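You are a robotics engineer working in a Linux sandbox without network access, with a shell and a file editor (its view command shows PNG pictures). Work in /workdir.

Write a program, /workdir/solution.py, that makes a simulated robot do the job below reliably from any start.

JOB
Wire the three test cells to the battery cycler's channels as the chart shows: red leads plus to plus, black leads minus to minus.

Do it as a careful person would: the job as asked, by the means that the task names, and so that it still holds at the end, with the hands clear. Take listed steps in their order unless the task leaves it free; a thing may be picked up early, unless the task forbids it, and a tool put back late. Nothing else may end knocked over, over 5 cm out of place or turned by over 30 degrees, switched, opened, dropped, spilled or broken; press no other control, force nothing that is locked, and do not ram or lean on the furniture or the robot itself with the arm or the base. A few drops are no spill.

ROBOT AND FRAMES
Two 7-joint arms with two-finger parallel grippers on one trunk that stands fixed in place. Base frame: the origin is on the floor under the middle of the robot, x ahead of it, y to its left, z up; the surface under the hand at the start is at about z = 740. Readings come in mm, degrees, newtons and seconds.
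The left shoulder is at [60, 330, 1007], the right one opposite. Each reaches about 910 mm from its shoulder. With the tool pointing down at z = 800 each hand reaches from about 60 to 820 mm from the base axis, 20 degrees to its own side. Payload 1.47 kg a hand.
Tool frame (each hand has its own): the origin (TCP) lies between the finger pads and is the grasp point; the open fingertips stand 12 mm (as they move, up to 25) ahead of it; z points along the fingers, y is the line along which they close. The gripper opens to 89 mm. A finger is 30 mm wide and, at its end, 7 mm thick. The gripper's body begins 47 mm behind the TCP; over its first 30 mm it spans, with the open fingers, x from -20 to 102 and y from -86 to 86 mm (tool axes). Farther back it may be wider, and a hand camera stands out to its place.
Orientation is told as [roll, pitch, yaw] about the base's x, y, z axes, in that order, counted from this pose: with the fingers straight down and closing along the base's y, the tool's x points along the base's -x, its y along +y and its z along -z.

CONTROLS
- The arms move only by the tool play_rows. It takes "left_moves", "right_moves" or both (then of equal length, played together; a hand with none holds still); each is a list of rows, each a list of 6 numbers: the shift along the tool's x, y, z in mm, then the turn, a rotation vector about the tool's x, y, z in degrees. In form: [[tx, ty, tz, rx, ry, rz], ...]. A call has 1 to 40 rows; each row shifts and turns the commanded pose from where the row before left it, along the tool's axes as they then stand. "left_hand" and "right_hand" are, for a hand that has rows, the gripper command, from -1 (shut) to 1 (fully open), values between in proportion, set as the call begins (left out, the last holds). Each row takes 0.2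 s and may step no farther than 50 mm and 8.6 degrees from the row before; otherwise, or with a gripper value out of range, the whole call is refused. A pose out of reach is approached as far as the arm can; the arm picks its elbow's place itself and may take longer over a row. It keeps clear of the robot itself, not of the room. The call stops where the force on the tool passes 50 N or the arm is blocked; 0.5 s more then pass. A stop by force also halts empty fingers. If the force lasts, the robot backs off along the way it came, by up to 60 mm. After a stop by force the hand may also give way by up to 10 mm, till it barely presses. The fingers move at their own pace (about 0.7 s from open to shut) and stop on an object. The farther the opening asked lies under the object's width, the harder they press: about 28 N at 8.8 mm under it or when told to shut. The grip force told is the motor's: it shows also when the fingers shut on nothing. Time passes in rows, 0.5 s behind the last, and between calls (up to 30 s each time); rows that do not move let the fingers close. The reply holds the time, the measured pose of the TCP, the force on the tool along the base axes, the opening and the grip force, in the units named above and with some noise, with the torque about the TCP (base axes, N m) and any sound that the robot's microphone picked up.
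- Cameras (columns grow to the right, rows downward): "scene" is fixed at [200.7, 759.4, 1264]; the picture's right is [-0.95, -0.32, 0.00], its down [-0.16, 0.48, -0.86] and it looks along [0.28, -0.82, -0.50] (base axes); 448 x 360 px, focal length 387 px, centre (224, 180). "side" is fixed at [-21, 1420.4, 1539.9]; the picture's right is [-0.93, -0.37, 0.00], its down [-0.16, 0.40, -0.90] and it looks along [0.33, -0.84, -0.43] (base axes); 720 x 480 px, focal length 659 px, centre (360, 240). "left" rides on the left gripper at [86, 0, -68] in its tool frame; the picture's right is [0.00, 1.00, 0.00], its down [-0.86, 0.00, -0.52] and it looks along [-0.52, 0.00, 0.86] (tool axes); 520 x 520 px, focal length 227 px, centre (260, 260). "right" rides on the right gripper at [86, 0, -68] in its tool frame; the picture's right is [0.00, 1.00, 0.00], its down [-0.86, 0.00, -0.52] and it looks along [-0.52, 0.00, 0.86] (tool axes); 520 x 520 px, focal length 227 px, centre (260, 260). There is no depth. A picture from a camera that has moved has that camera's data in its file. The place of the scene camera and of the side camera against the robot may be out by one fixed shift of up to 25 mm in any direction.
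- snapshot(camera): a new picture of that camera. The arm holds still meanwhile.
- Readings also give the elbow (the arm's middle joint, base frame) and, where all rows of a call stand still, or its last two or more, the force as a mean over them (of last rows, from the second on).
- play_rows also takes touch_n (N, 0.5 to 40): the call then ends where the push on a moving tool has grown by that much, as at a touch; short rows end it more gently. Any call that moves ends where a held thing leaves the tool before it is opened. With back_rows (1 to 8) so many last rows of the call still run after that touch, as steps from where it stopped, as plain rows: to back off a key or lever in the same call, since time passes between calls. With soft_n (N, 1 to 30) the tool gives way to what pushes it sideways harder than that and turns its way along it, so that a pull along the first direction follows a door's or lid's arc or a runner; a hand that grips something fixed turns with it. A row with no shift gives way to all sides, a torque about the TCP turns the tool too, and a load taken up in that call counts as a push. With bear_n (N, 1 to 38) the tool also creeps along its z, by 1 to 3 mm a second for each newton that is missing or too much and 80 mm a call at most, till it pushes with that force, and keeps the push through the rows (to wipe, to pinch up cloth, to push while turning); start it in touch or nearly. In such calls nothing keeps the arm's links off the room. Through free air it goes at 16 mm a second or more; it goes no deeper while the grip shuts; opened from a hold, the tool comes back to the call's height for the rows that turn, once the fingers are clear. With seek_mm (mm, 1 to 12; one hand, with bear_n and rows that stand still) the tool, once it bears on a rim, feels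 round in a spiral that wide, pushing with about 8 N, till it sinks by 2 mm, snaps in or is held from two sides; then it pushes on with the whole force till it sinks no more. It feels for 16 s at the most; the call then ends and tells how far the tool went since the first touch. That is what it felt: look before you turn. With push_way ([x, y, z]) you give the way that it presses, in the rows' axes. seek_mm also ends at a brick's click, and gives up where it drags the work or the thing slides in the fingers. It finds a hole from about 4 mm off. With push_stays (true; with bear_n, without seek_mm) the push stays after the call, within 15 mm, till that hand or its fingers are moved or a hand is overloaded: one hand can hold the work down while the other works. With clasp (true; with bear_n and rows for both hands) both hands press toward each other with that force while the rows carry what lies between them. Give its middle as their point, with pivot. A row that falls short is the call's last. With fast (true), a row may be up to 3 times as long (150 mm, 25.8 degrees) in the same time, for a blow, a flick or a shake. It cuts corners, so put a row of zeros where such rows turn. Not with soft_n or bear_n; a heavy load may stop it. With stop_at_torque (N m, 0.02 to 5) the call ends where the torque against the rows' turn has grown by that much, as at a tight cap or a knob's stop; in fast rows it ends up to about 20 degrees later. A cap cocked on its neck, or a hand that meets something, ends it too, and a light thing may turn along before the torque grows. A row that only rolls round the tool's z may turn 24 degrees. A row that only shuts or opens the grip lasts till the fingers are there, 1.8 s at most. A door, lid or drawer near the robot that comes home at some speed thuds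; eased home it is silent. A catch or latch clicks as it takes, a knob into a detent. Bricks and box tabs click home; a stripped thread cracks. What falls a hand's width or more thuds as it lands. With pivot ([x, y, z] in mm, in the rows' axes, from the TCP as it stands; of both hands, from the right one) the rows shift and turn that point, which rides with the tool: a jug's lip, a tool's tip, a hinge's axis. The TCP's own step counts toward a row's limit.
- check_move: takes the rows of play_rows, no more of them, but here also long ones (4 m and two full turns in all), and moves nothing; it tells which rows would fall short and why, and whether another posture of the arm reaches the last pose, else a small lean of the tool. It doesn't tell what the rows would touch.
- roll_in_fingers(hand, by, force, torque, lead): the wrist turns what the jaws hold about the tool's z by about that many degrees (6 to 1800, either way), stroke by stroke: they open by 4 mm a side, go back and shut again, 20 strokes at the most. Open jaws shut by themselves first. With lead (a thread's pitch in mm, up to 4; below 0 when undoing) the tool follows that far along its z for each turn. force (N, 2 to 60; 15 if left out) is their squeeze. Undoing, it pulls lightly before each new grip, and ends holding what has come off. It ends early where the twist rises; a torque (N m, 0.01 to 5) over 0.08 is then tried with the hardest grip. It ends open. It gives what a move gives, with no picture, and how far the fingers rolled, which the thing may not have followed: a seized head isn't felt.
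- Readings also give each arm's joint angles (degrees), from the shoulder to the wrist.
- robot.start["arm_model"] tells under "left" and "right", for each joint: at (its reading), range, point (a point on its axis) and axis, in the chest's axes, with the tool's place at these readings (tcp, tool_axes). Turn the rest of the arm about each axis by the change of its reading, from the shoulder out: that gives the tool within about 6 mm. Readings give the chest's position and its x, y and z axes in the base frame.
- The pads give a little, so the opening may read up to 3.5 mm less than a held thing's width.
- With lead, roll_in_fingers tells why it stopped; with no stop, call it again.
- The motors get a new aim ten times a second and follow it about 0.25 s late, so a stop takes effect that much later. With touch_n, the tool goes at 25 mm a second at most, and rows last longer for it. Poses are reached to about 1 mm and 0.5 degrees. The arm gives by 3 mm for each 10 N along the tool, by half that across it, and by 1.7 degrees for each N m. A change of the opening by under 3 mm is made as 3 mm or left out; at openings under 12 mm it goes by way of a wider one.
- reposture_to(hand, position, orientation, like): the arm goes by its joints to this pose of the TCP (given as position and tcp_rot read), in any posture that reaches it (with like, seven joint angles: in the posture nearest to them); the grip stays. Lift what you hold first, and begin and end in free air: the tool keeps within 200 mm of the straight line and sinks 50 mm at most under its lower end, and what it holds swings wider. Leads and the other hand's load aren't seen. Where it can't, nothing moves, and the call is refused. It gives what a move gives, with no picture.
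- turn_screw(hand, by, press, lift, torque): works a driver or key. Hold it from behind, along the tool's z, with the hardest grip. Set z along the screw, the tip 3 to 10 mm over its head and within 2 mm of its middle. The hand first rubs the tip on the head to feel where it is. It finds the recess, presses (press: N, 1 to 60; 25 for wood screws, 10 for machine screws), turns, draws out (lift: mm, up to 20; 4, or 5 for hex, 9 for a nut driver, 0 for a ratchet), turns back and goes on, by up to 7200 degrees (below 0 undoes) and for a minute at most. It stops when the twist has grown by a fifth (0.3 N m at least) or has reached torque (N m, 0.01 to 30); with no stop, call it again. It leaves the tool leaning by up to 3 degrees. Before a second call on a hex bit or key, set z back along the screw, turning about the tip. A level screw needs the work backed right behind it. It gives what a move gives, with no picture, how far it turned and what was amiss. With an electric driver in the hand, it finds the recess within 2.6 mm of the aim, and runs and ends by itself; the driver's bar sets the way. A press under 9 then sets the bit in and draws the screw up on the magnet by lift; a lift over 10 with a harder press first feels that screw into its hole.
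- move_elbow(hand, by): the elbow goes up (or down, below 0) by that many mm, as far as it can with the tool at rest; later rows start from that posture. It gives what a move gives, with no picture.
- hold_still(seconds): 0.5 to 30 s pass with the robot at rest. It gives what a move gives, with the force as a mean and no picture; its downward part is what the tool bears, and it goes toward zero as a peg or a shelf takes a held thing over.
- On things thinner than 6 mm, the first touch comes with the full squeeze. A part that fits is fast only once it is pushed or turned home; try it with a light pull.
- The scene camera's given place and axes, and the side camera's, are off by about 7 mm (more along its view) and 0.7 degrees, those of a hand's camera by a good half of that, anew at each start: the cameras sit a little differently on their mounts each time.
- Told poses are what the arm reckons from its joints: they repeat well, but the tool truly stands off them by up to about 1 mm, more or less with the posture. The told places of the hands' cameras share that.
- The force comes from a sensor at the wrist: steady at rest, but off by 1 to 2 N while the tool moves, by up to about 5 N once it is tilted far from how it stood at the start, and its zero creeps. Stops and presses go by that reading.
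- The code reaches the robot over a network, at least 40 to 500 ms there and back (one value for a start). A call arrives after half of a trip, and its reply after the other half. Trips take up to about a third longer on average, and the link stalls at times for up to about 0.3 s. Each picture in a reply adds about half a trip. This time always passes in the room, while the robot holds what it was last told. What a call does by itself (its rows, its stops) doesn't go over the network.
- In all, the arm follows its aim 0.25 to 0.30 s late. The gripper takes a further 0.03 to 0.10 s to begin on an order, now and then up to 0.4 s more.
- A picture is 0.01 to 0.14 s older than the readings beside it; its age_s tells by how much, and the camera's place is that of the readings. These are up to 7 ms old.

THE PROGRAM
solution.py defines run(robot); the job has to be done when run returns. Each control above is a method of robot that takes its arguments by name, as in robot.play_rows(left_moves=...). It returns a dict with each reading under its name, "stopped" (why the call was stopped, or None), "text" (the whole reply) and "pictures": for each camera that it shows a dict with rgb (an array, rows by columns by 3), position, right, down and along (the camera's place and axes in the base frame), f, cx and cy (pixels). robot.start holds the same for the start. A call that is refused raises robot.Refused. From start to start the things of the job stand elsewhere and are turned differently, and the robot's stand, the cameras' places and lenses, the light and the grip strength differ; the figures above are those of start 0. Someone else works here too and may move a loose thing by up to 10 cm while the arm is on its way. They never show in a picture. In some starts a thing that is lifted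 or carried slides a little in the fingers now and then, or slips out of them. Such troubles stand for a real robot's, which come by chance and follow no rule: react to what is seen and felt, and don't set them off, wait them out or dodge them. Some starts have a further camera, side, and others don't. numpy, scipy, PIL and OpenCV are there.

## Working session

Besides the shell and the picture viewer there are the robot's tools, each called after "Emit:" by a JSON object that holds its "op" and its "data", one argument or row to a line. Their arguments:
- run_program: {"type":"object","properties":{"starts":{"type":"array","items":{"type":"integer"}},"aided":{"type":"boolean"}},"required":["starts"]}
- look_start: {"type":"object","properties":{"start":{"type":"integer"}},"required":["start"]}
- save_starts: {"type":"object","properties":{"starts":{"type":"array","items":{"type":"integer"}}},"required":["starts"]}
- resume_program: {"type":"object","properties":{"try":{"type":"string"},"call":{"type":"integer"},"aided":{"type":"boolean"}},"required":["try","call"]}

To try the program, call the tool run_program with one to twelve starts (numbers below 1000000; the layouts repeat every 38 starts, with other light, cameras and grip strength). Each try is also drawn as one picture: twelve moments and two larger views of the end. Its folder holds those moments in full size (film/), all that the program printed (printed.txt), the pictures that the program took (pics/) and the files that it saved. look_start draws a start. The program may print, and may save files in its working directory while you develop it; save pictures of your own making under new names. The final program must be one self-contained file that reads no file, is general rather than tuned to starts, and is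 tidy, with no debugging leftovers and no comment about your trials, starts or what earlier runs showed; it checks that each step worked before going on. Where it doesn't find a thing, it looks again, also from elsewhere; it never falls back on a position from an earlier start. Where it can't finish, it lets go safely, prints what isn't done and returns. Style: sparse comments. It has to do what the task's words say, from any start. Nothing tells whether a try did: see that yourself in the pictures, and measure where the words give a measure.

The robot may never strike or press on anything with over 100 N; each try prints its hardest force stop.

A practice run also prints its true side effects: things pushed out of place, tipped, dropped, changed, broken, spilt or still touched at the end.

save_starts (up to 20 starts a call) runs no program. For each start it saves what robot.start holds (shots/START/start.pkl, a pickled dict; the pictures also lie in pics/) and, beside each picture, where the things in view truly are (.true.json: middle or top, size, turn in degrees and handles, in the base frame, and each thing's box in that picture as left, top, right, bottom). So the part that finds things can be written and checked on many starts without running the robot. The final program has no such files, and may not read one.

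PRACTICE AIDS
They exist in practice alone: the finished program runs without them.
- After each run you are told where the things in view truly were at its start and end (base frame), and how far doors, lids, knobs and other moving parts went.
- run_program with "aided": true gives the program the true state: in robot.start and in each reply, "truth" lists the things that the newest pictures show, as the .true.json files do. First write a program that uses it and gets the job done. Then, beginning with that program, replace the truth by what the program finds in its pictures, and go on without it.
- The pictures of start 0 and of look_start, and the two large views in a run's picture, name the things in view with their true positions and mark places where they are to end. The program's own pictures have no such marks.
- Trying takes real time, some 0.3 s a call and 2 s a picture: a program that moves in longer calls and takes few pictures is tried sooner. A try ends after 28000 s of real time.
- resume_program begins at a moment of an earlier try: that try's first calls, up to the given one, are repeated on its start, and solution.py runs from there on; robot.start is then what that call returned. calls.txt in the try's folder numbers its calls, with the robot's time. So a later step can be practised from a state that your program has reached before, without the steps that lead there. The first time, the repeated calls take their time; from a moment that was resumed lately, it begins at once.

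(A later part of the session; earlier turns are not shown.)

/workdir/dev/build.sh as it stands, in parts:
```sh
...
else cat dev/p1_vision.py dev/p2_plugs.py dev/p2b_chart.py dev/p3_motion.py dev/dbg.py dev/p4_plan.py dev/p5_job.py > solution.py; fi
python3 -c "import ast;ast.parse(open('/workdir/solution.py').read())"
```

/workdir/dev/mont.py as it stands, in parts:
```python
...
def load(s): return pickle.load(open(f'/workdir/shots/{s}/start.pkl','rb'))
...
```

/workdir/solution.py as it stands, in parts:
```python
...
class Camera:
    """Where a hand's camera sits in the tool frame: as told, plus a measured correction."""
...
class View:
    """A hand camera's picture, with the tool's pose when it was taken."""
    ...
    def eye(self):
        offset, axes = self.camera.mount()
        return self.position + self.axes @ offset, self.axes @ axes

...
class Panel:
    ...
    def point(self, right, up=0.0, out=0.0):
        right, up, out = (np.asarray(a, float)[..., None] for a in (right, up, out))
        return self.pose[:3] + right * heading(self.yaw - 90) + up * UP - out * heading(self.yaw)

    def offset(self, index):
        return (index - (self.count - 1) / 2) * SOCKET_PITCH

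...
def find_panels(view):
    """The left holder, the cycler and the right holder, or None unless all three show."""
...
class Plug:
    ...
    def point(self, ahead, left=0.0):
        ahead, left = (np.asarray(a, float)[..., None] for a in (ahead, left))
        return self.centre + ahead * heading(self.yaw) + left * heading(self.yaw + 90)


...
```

View /workdir/view/a.png

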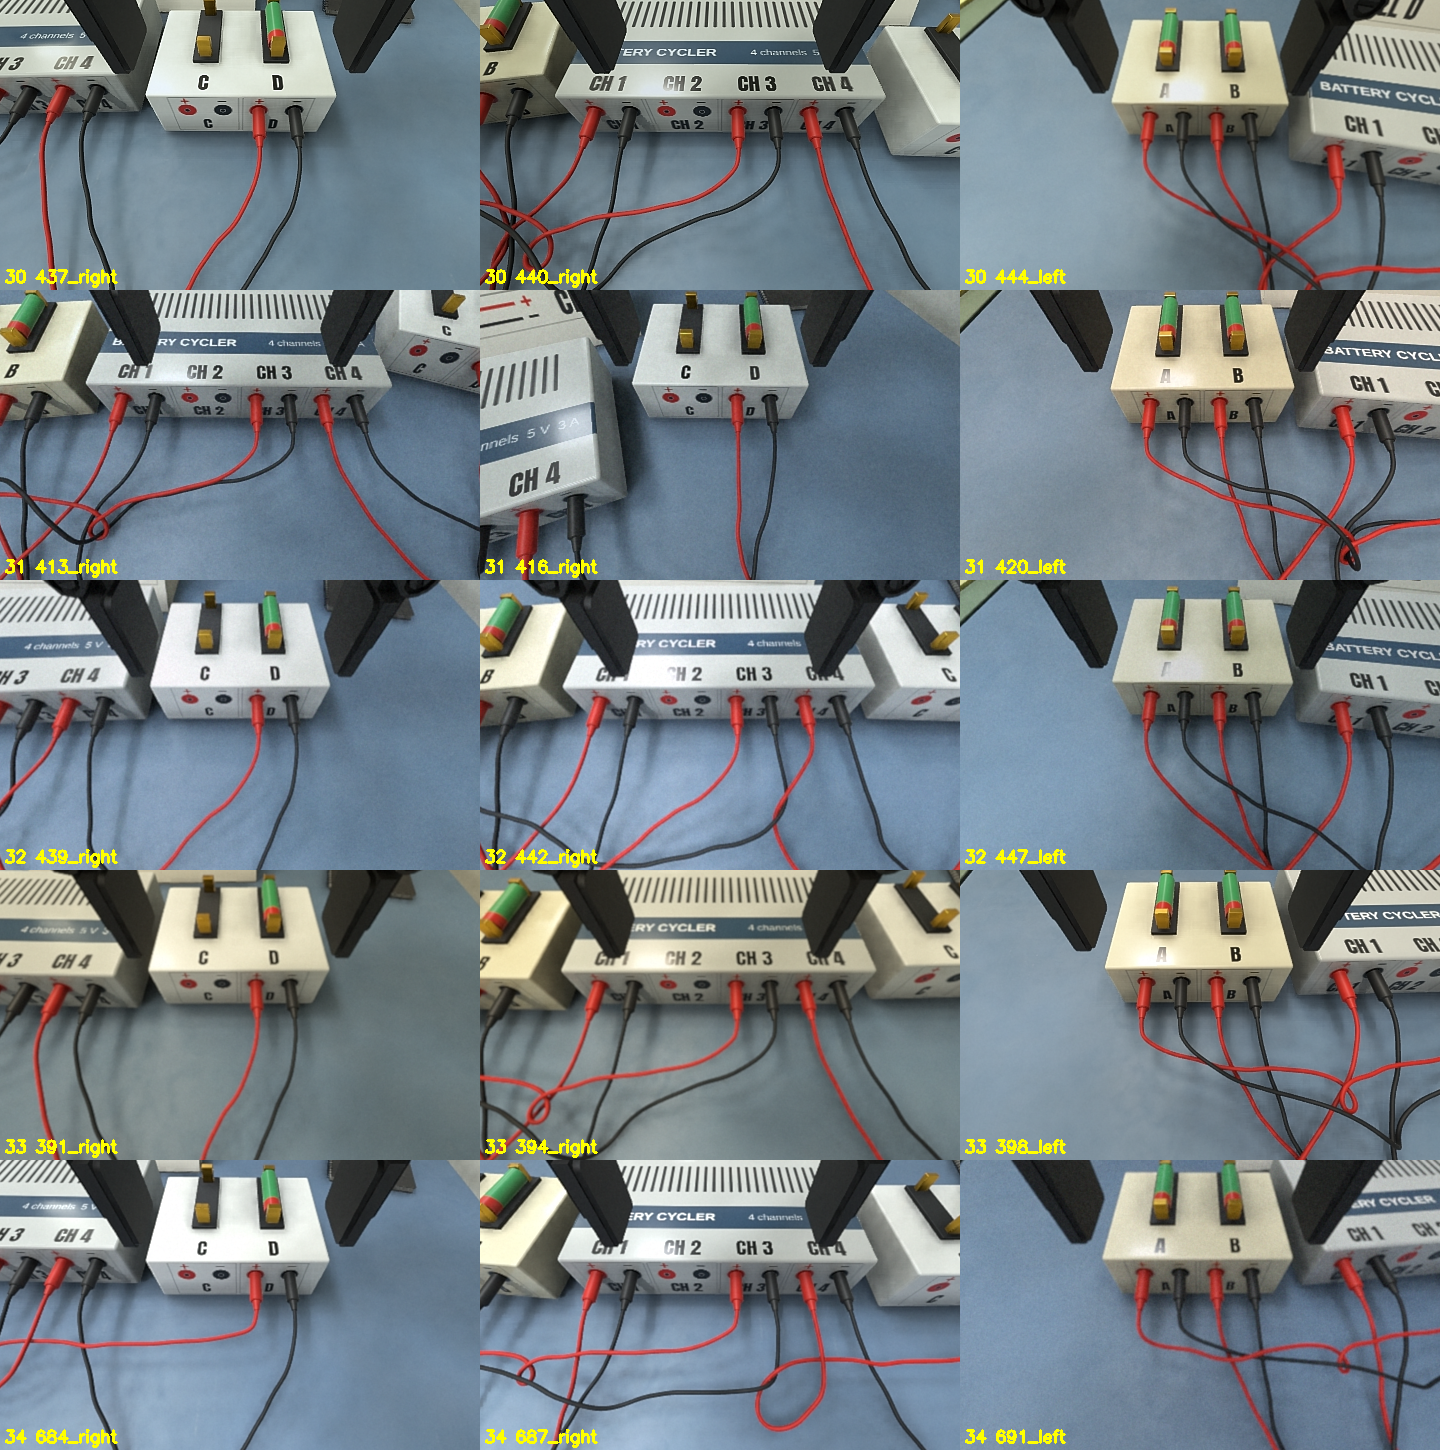

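View /workdir/view/b.png

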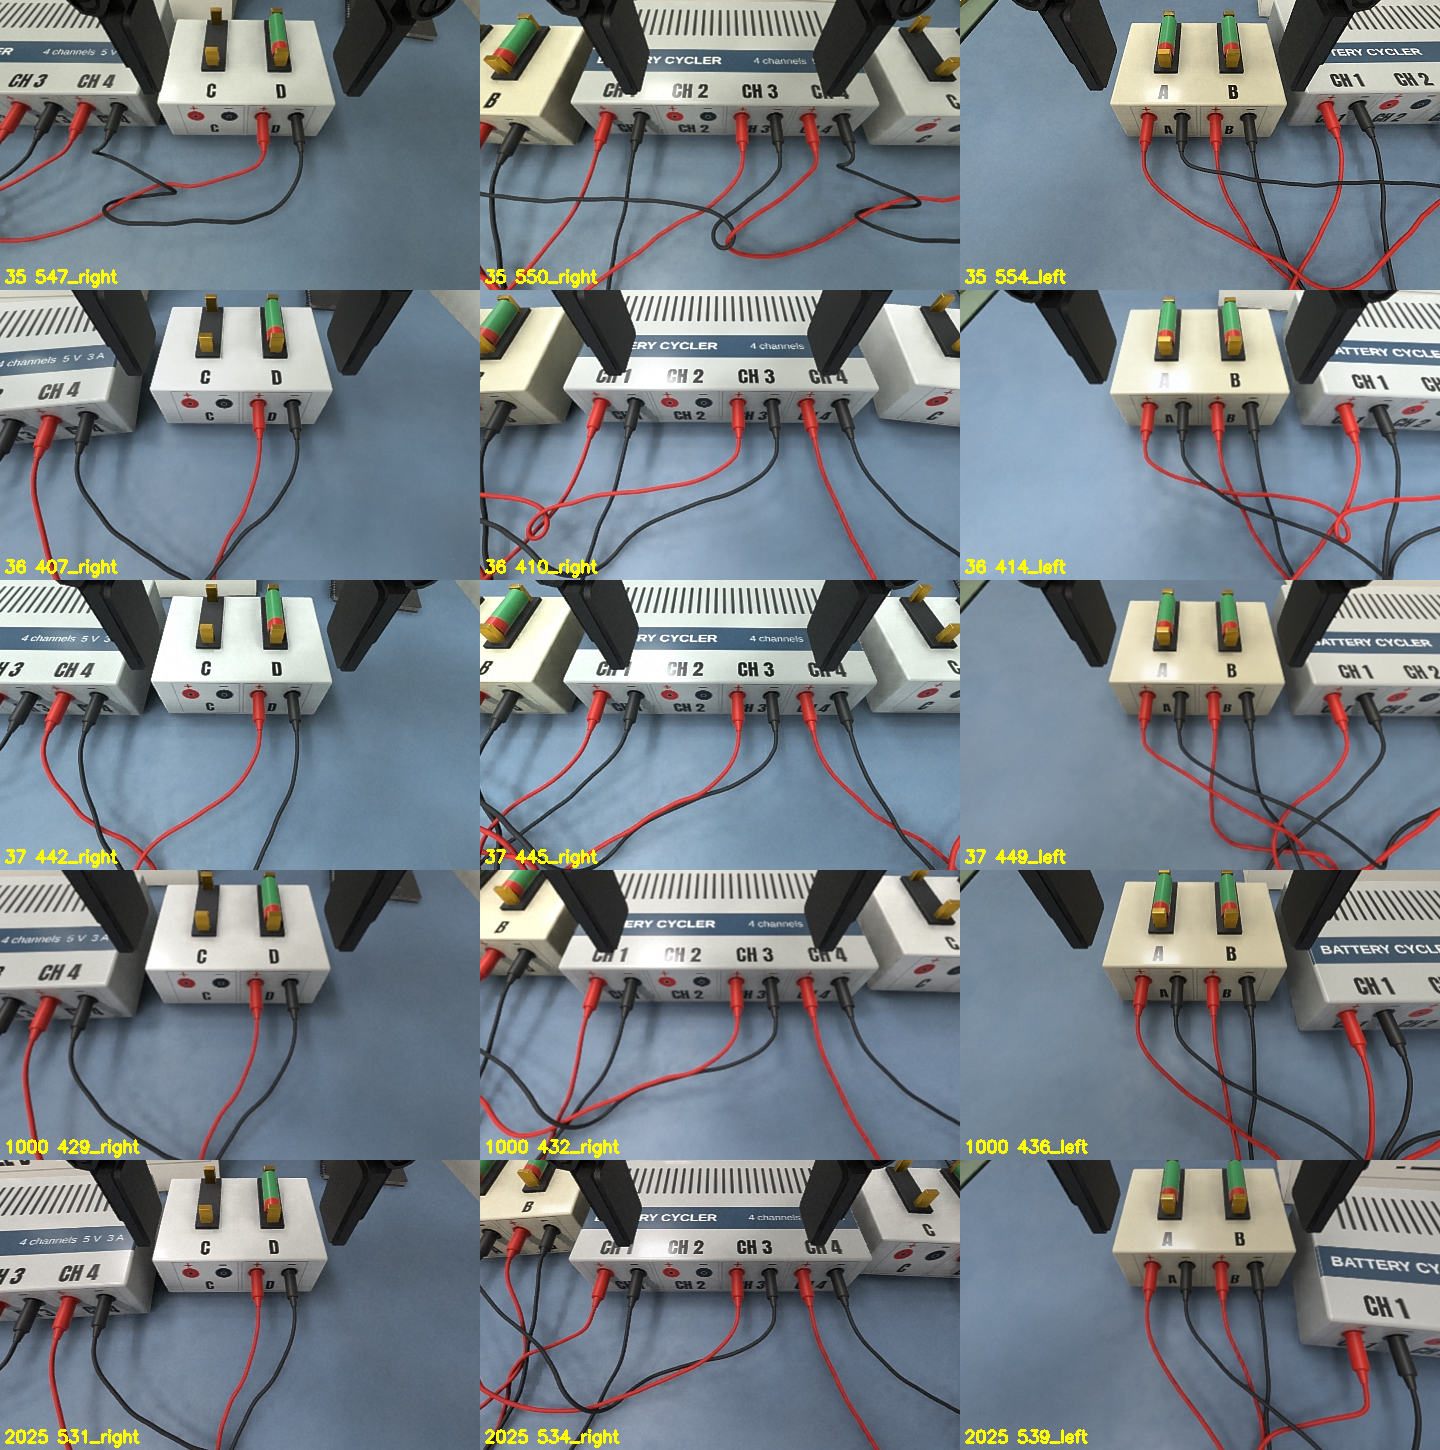

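```bash
cd /workdir; python3 - <<'EOF'
import cv2,glob,json,numpy as np,importlib.util
spec=importlib.util.spec_from_file_location('s','/workdir/solution.py');S=importlib.util.module_from_spec(spec);spec.loader.exec_module(S)
np.set_printoptions(precision=1,suppress=True)
def view(f):
    j=json.load(open(f[:-4]+'.json')); j={k:(np.array(v) if isinstance(v,list) else v) for k,v in j.items()}
    return S.View(cv2.imread(f)[...,::-1],S.Camera(j,np.zeros(3),np.eye(3)),np.zeros(3),np.eye(3))
# true end places of the red plugs in B+, CH3+ and D+
end={30:((594,362),(579,84),(549,-211)),31:((610,177),(607,-105),(657,-393)),32:((619,317),(625,35),(622,-249)),33:((549,231),(548,-57),(550,-349)),34:((597,233),(603,-62),(594,-357)),35:((598,181),(619,-103),(613,-384)),36:((549,329),(559,35),(558,-262)),37:((700,231),(700,-59),(705,-351)),1000:((629,235),(593,-53),(614,-343)),2025:((652,162),(585,-114),(608,-394))}
ims=[]
for s,e in end.items():
    fs=[f for f in sorted(glob.glob(f'runs/037_start{s}/pics/*_left.png')) if not f.split('/')[-1].startswith('000')]
    P=next(p for f in fs[:4] if (p:=S.find_panels(view(f))))
    print(s,[np.array(t)-p.point(p.offset(i),0,16)[:2] for t,p,i in zip(e,P,(2,4,2))],[round(p.yaw) for p in P])
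    im=cv2.resize(cv2.imread(f'runs/037_start{s}/film/00_0s.png')[:260,:300],None,fx=1,fy=1); cv2.putText(im,str(s),(4,18),0,.6,(0,255,255),2); ims.append(im)
cv2.imwrite('view/a.png',np.vstack([np.hstack(ims[:5]),np.hstack(ims[5:])]))
EOF
cmp solution.py runs/037_start30/solution.py && echo same
```

```text
30 [array([-2.6,  2.4]), array([3. , 1.3]), array([ 8.1, -4.6])] [8, 0, -4]
31 [array([ 2.6, -2.9]), array([0.3, 0.3]), array([-0. ,  1.4])] [4, -2, -22]
32 [array([5.6, 5.1]), array([9. , 4.3]), array([9.1, 1.4])] [4, 0, -4]
33 [array([ -1.7, -11.2]), array([-2.6, -3. ]), array([-4. ,  6.1])] [-4, -2, 0]
34 [array([  2.9, -11.1]), array([ 3. , -1.3]), array([4., 5.])] [-6, 0, 0]
35 [array([10. ,  2.8]), array([11. , -3.7]), array([13.6, -8.9])] [-2, 0, -2]
36 [array([ 6.9, -1.1]), array([ 3.7, -0.5]), array([ 4.1, -3.2])] [4, 2, -8]
37 [array([ 6.6, -2.7]), array([ 6. , -5.7]), array([  9.6, -13.9])] [-2, 0, -2]
1000 [array([ -9., -15.]), array([-5. , -4.3]), array([-4. ,  2.1])] [0, 0, -2]
2025 [array([-7.4,  0.1]), array([-11. ,   7.3]), array([-10.1,  14.5])] [4, 0, -4]
same
```

View /workdir/view/a.png

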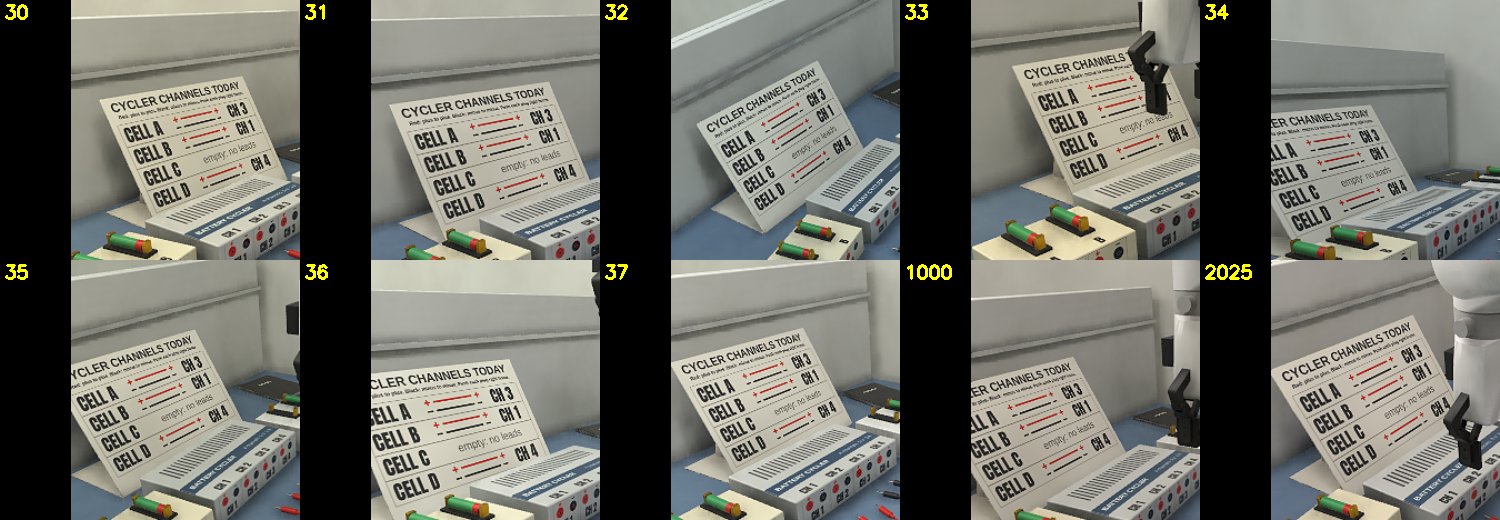

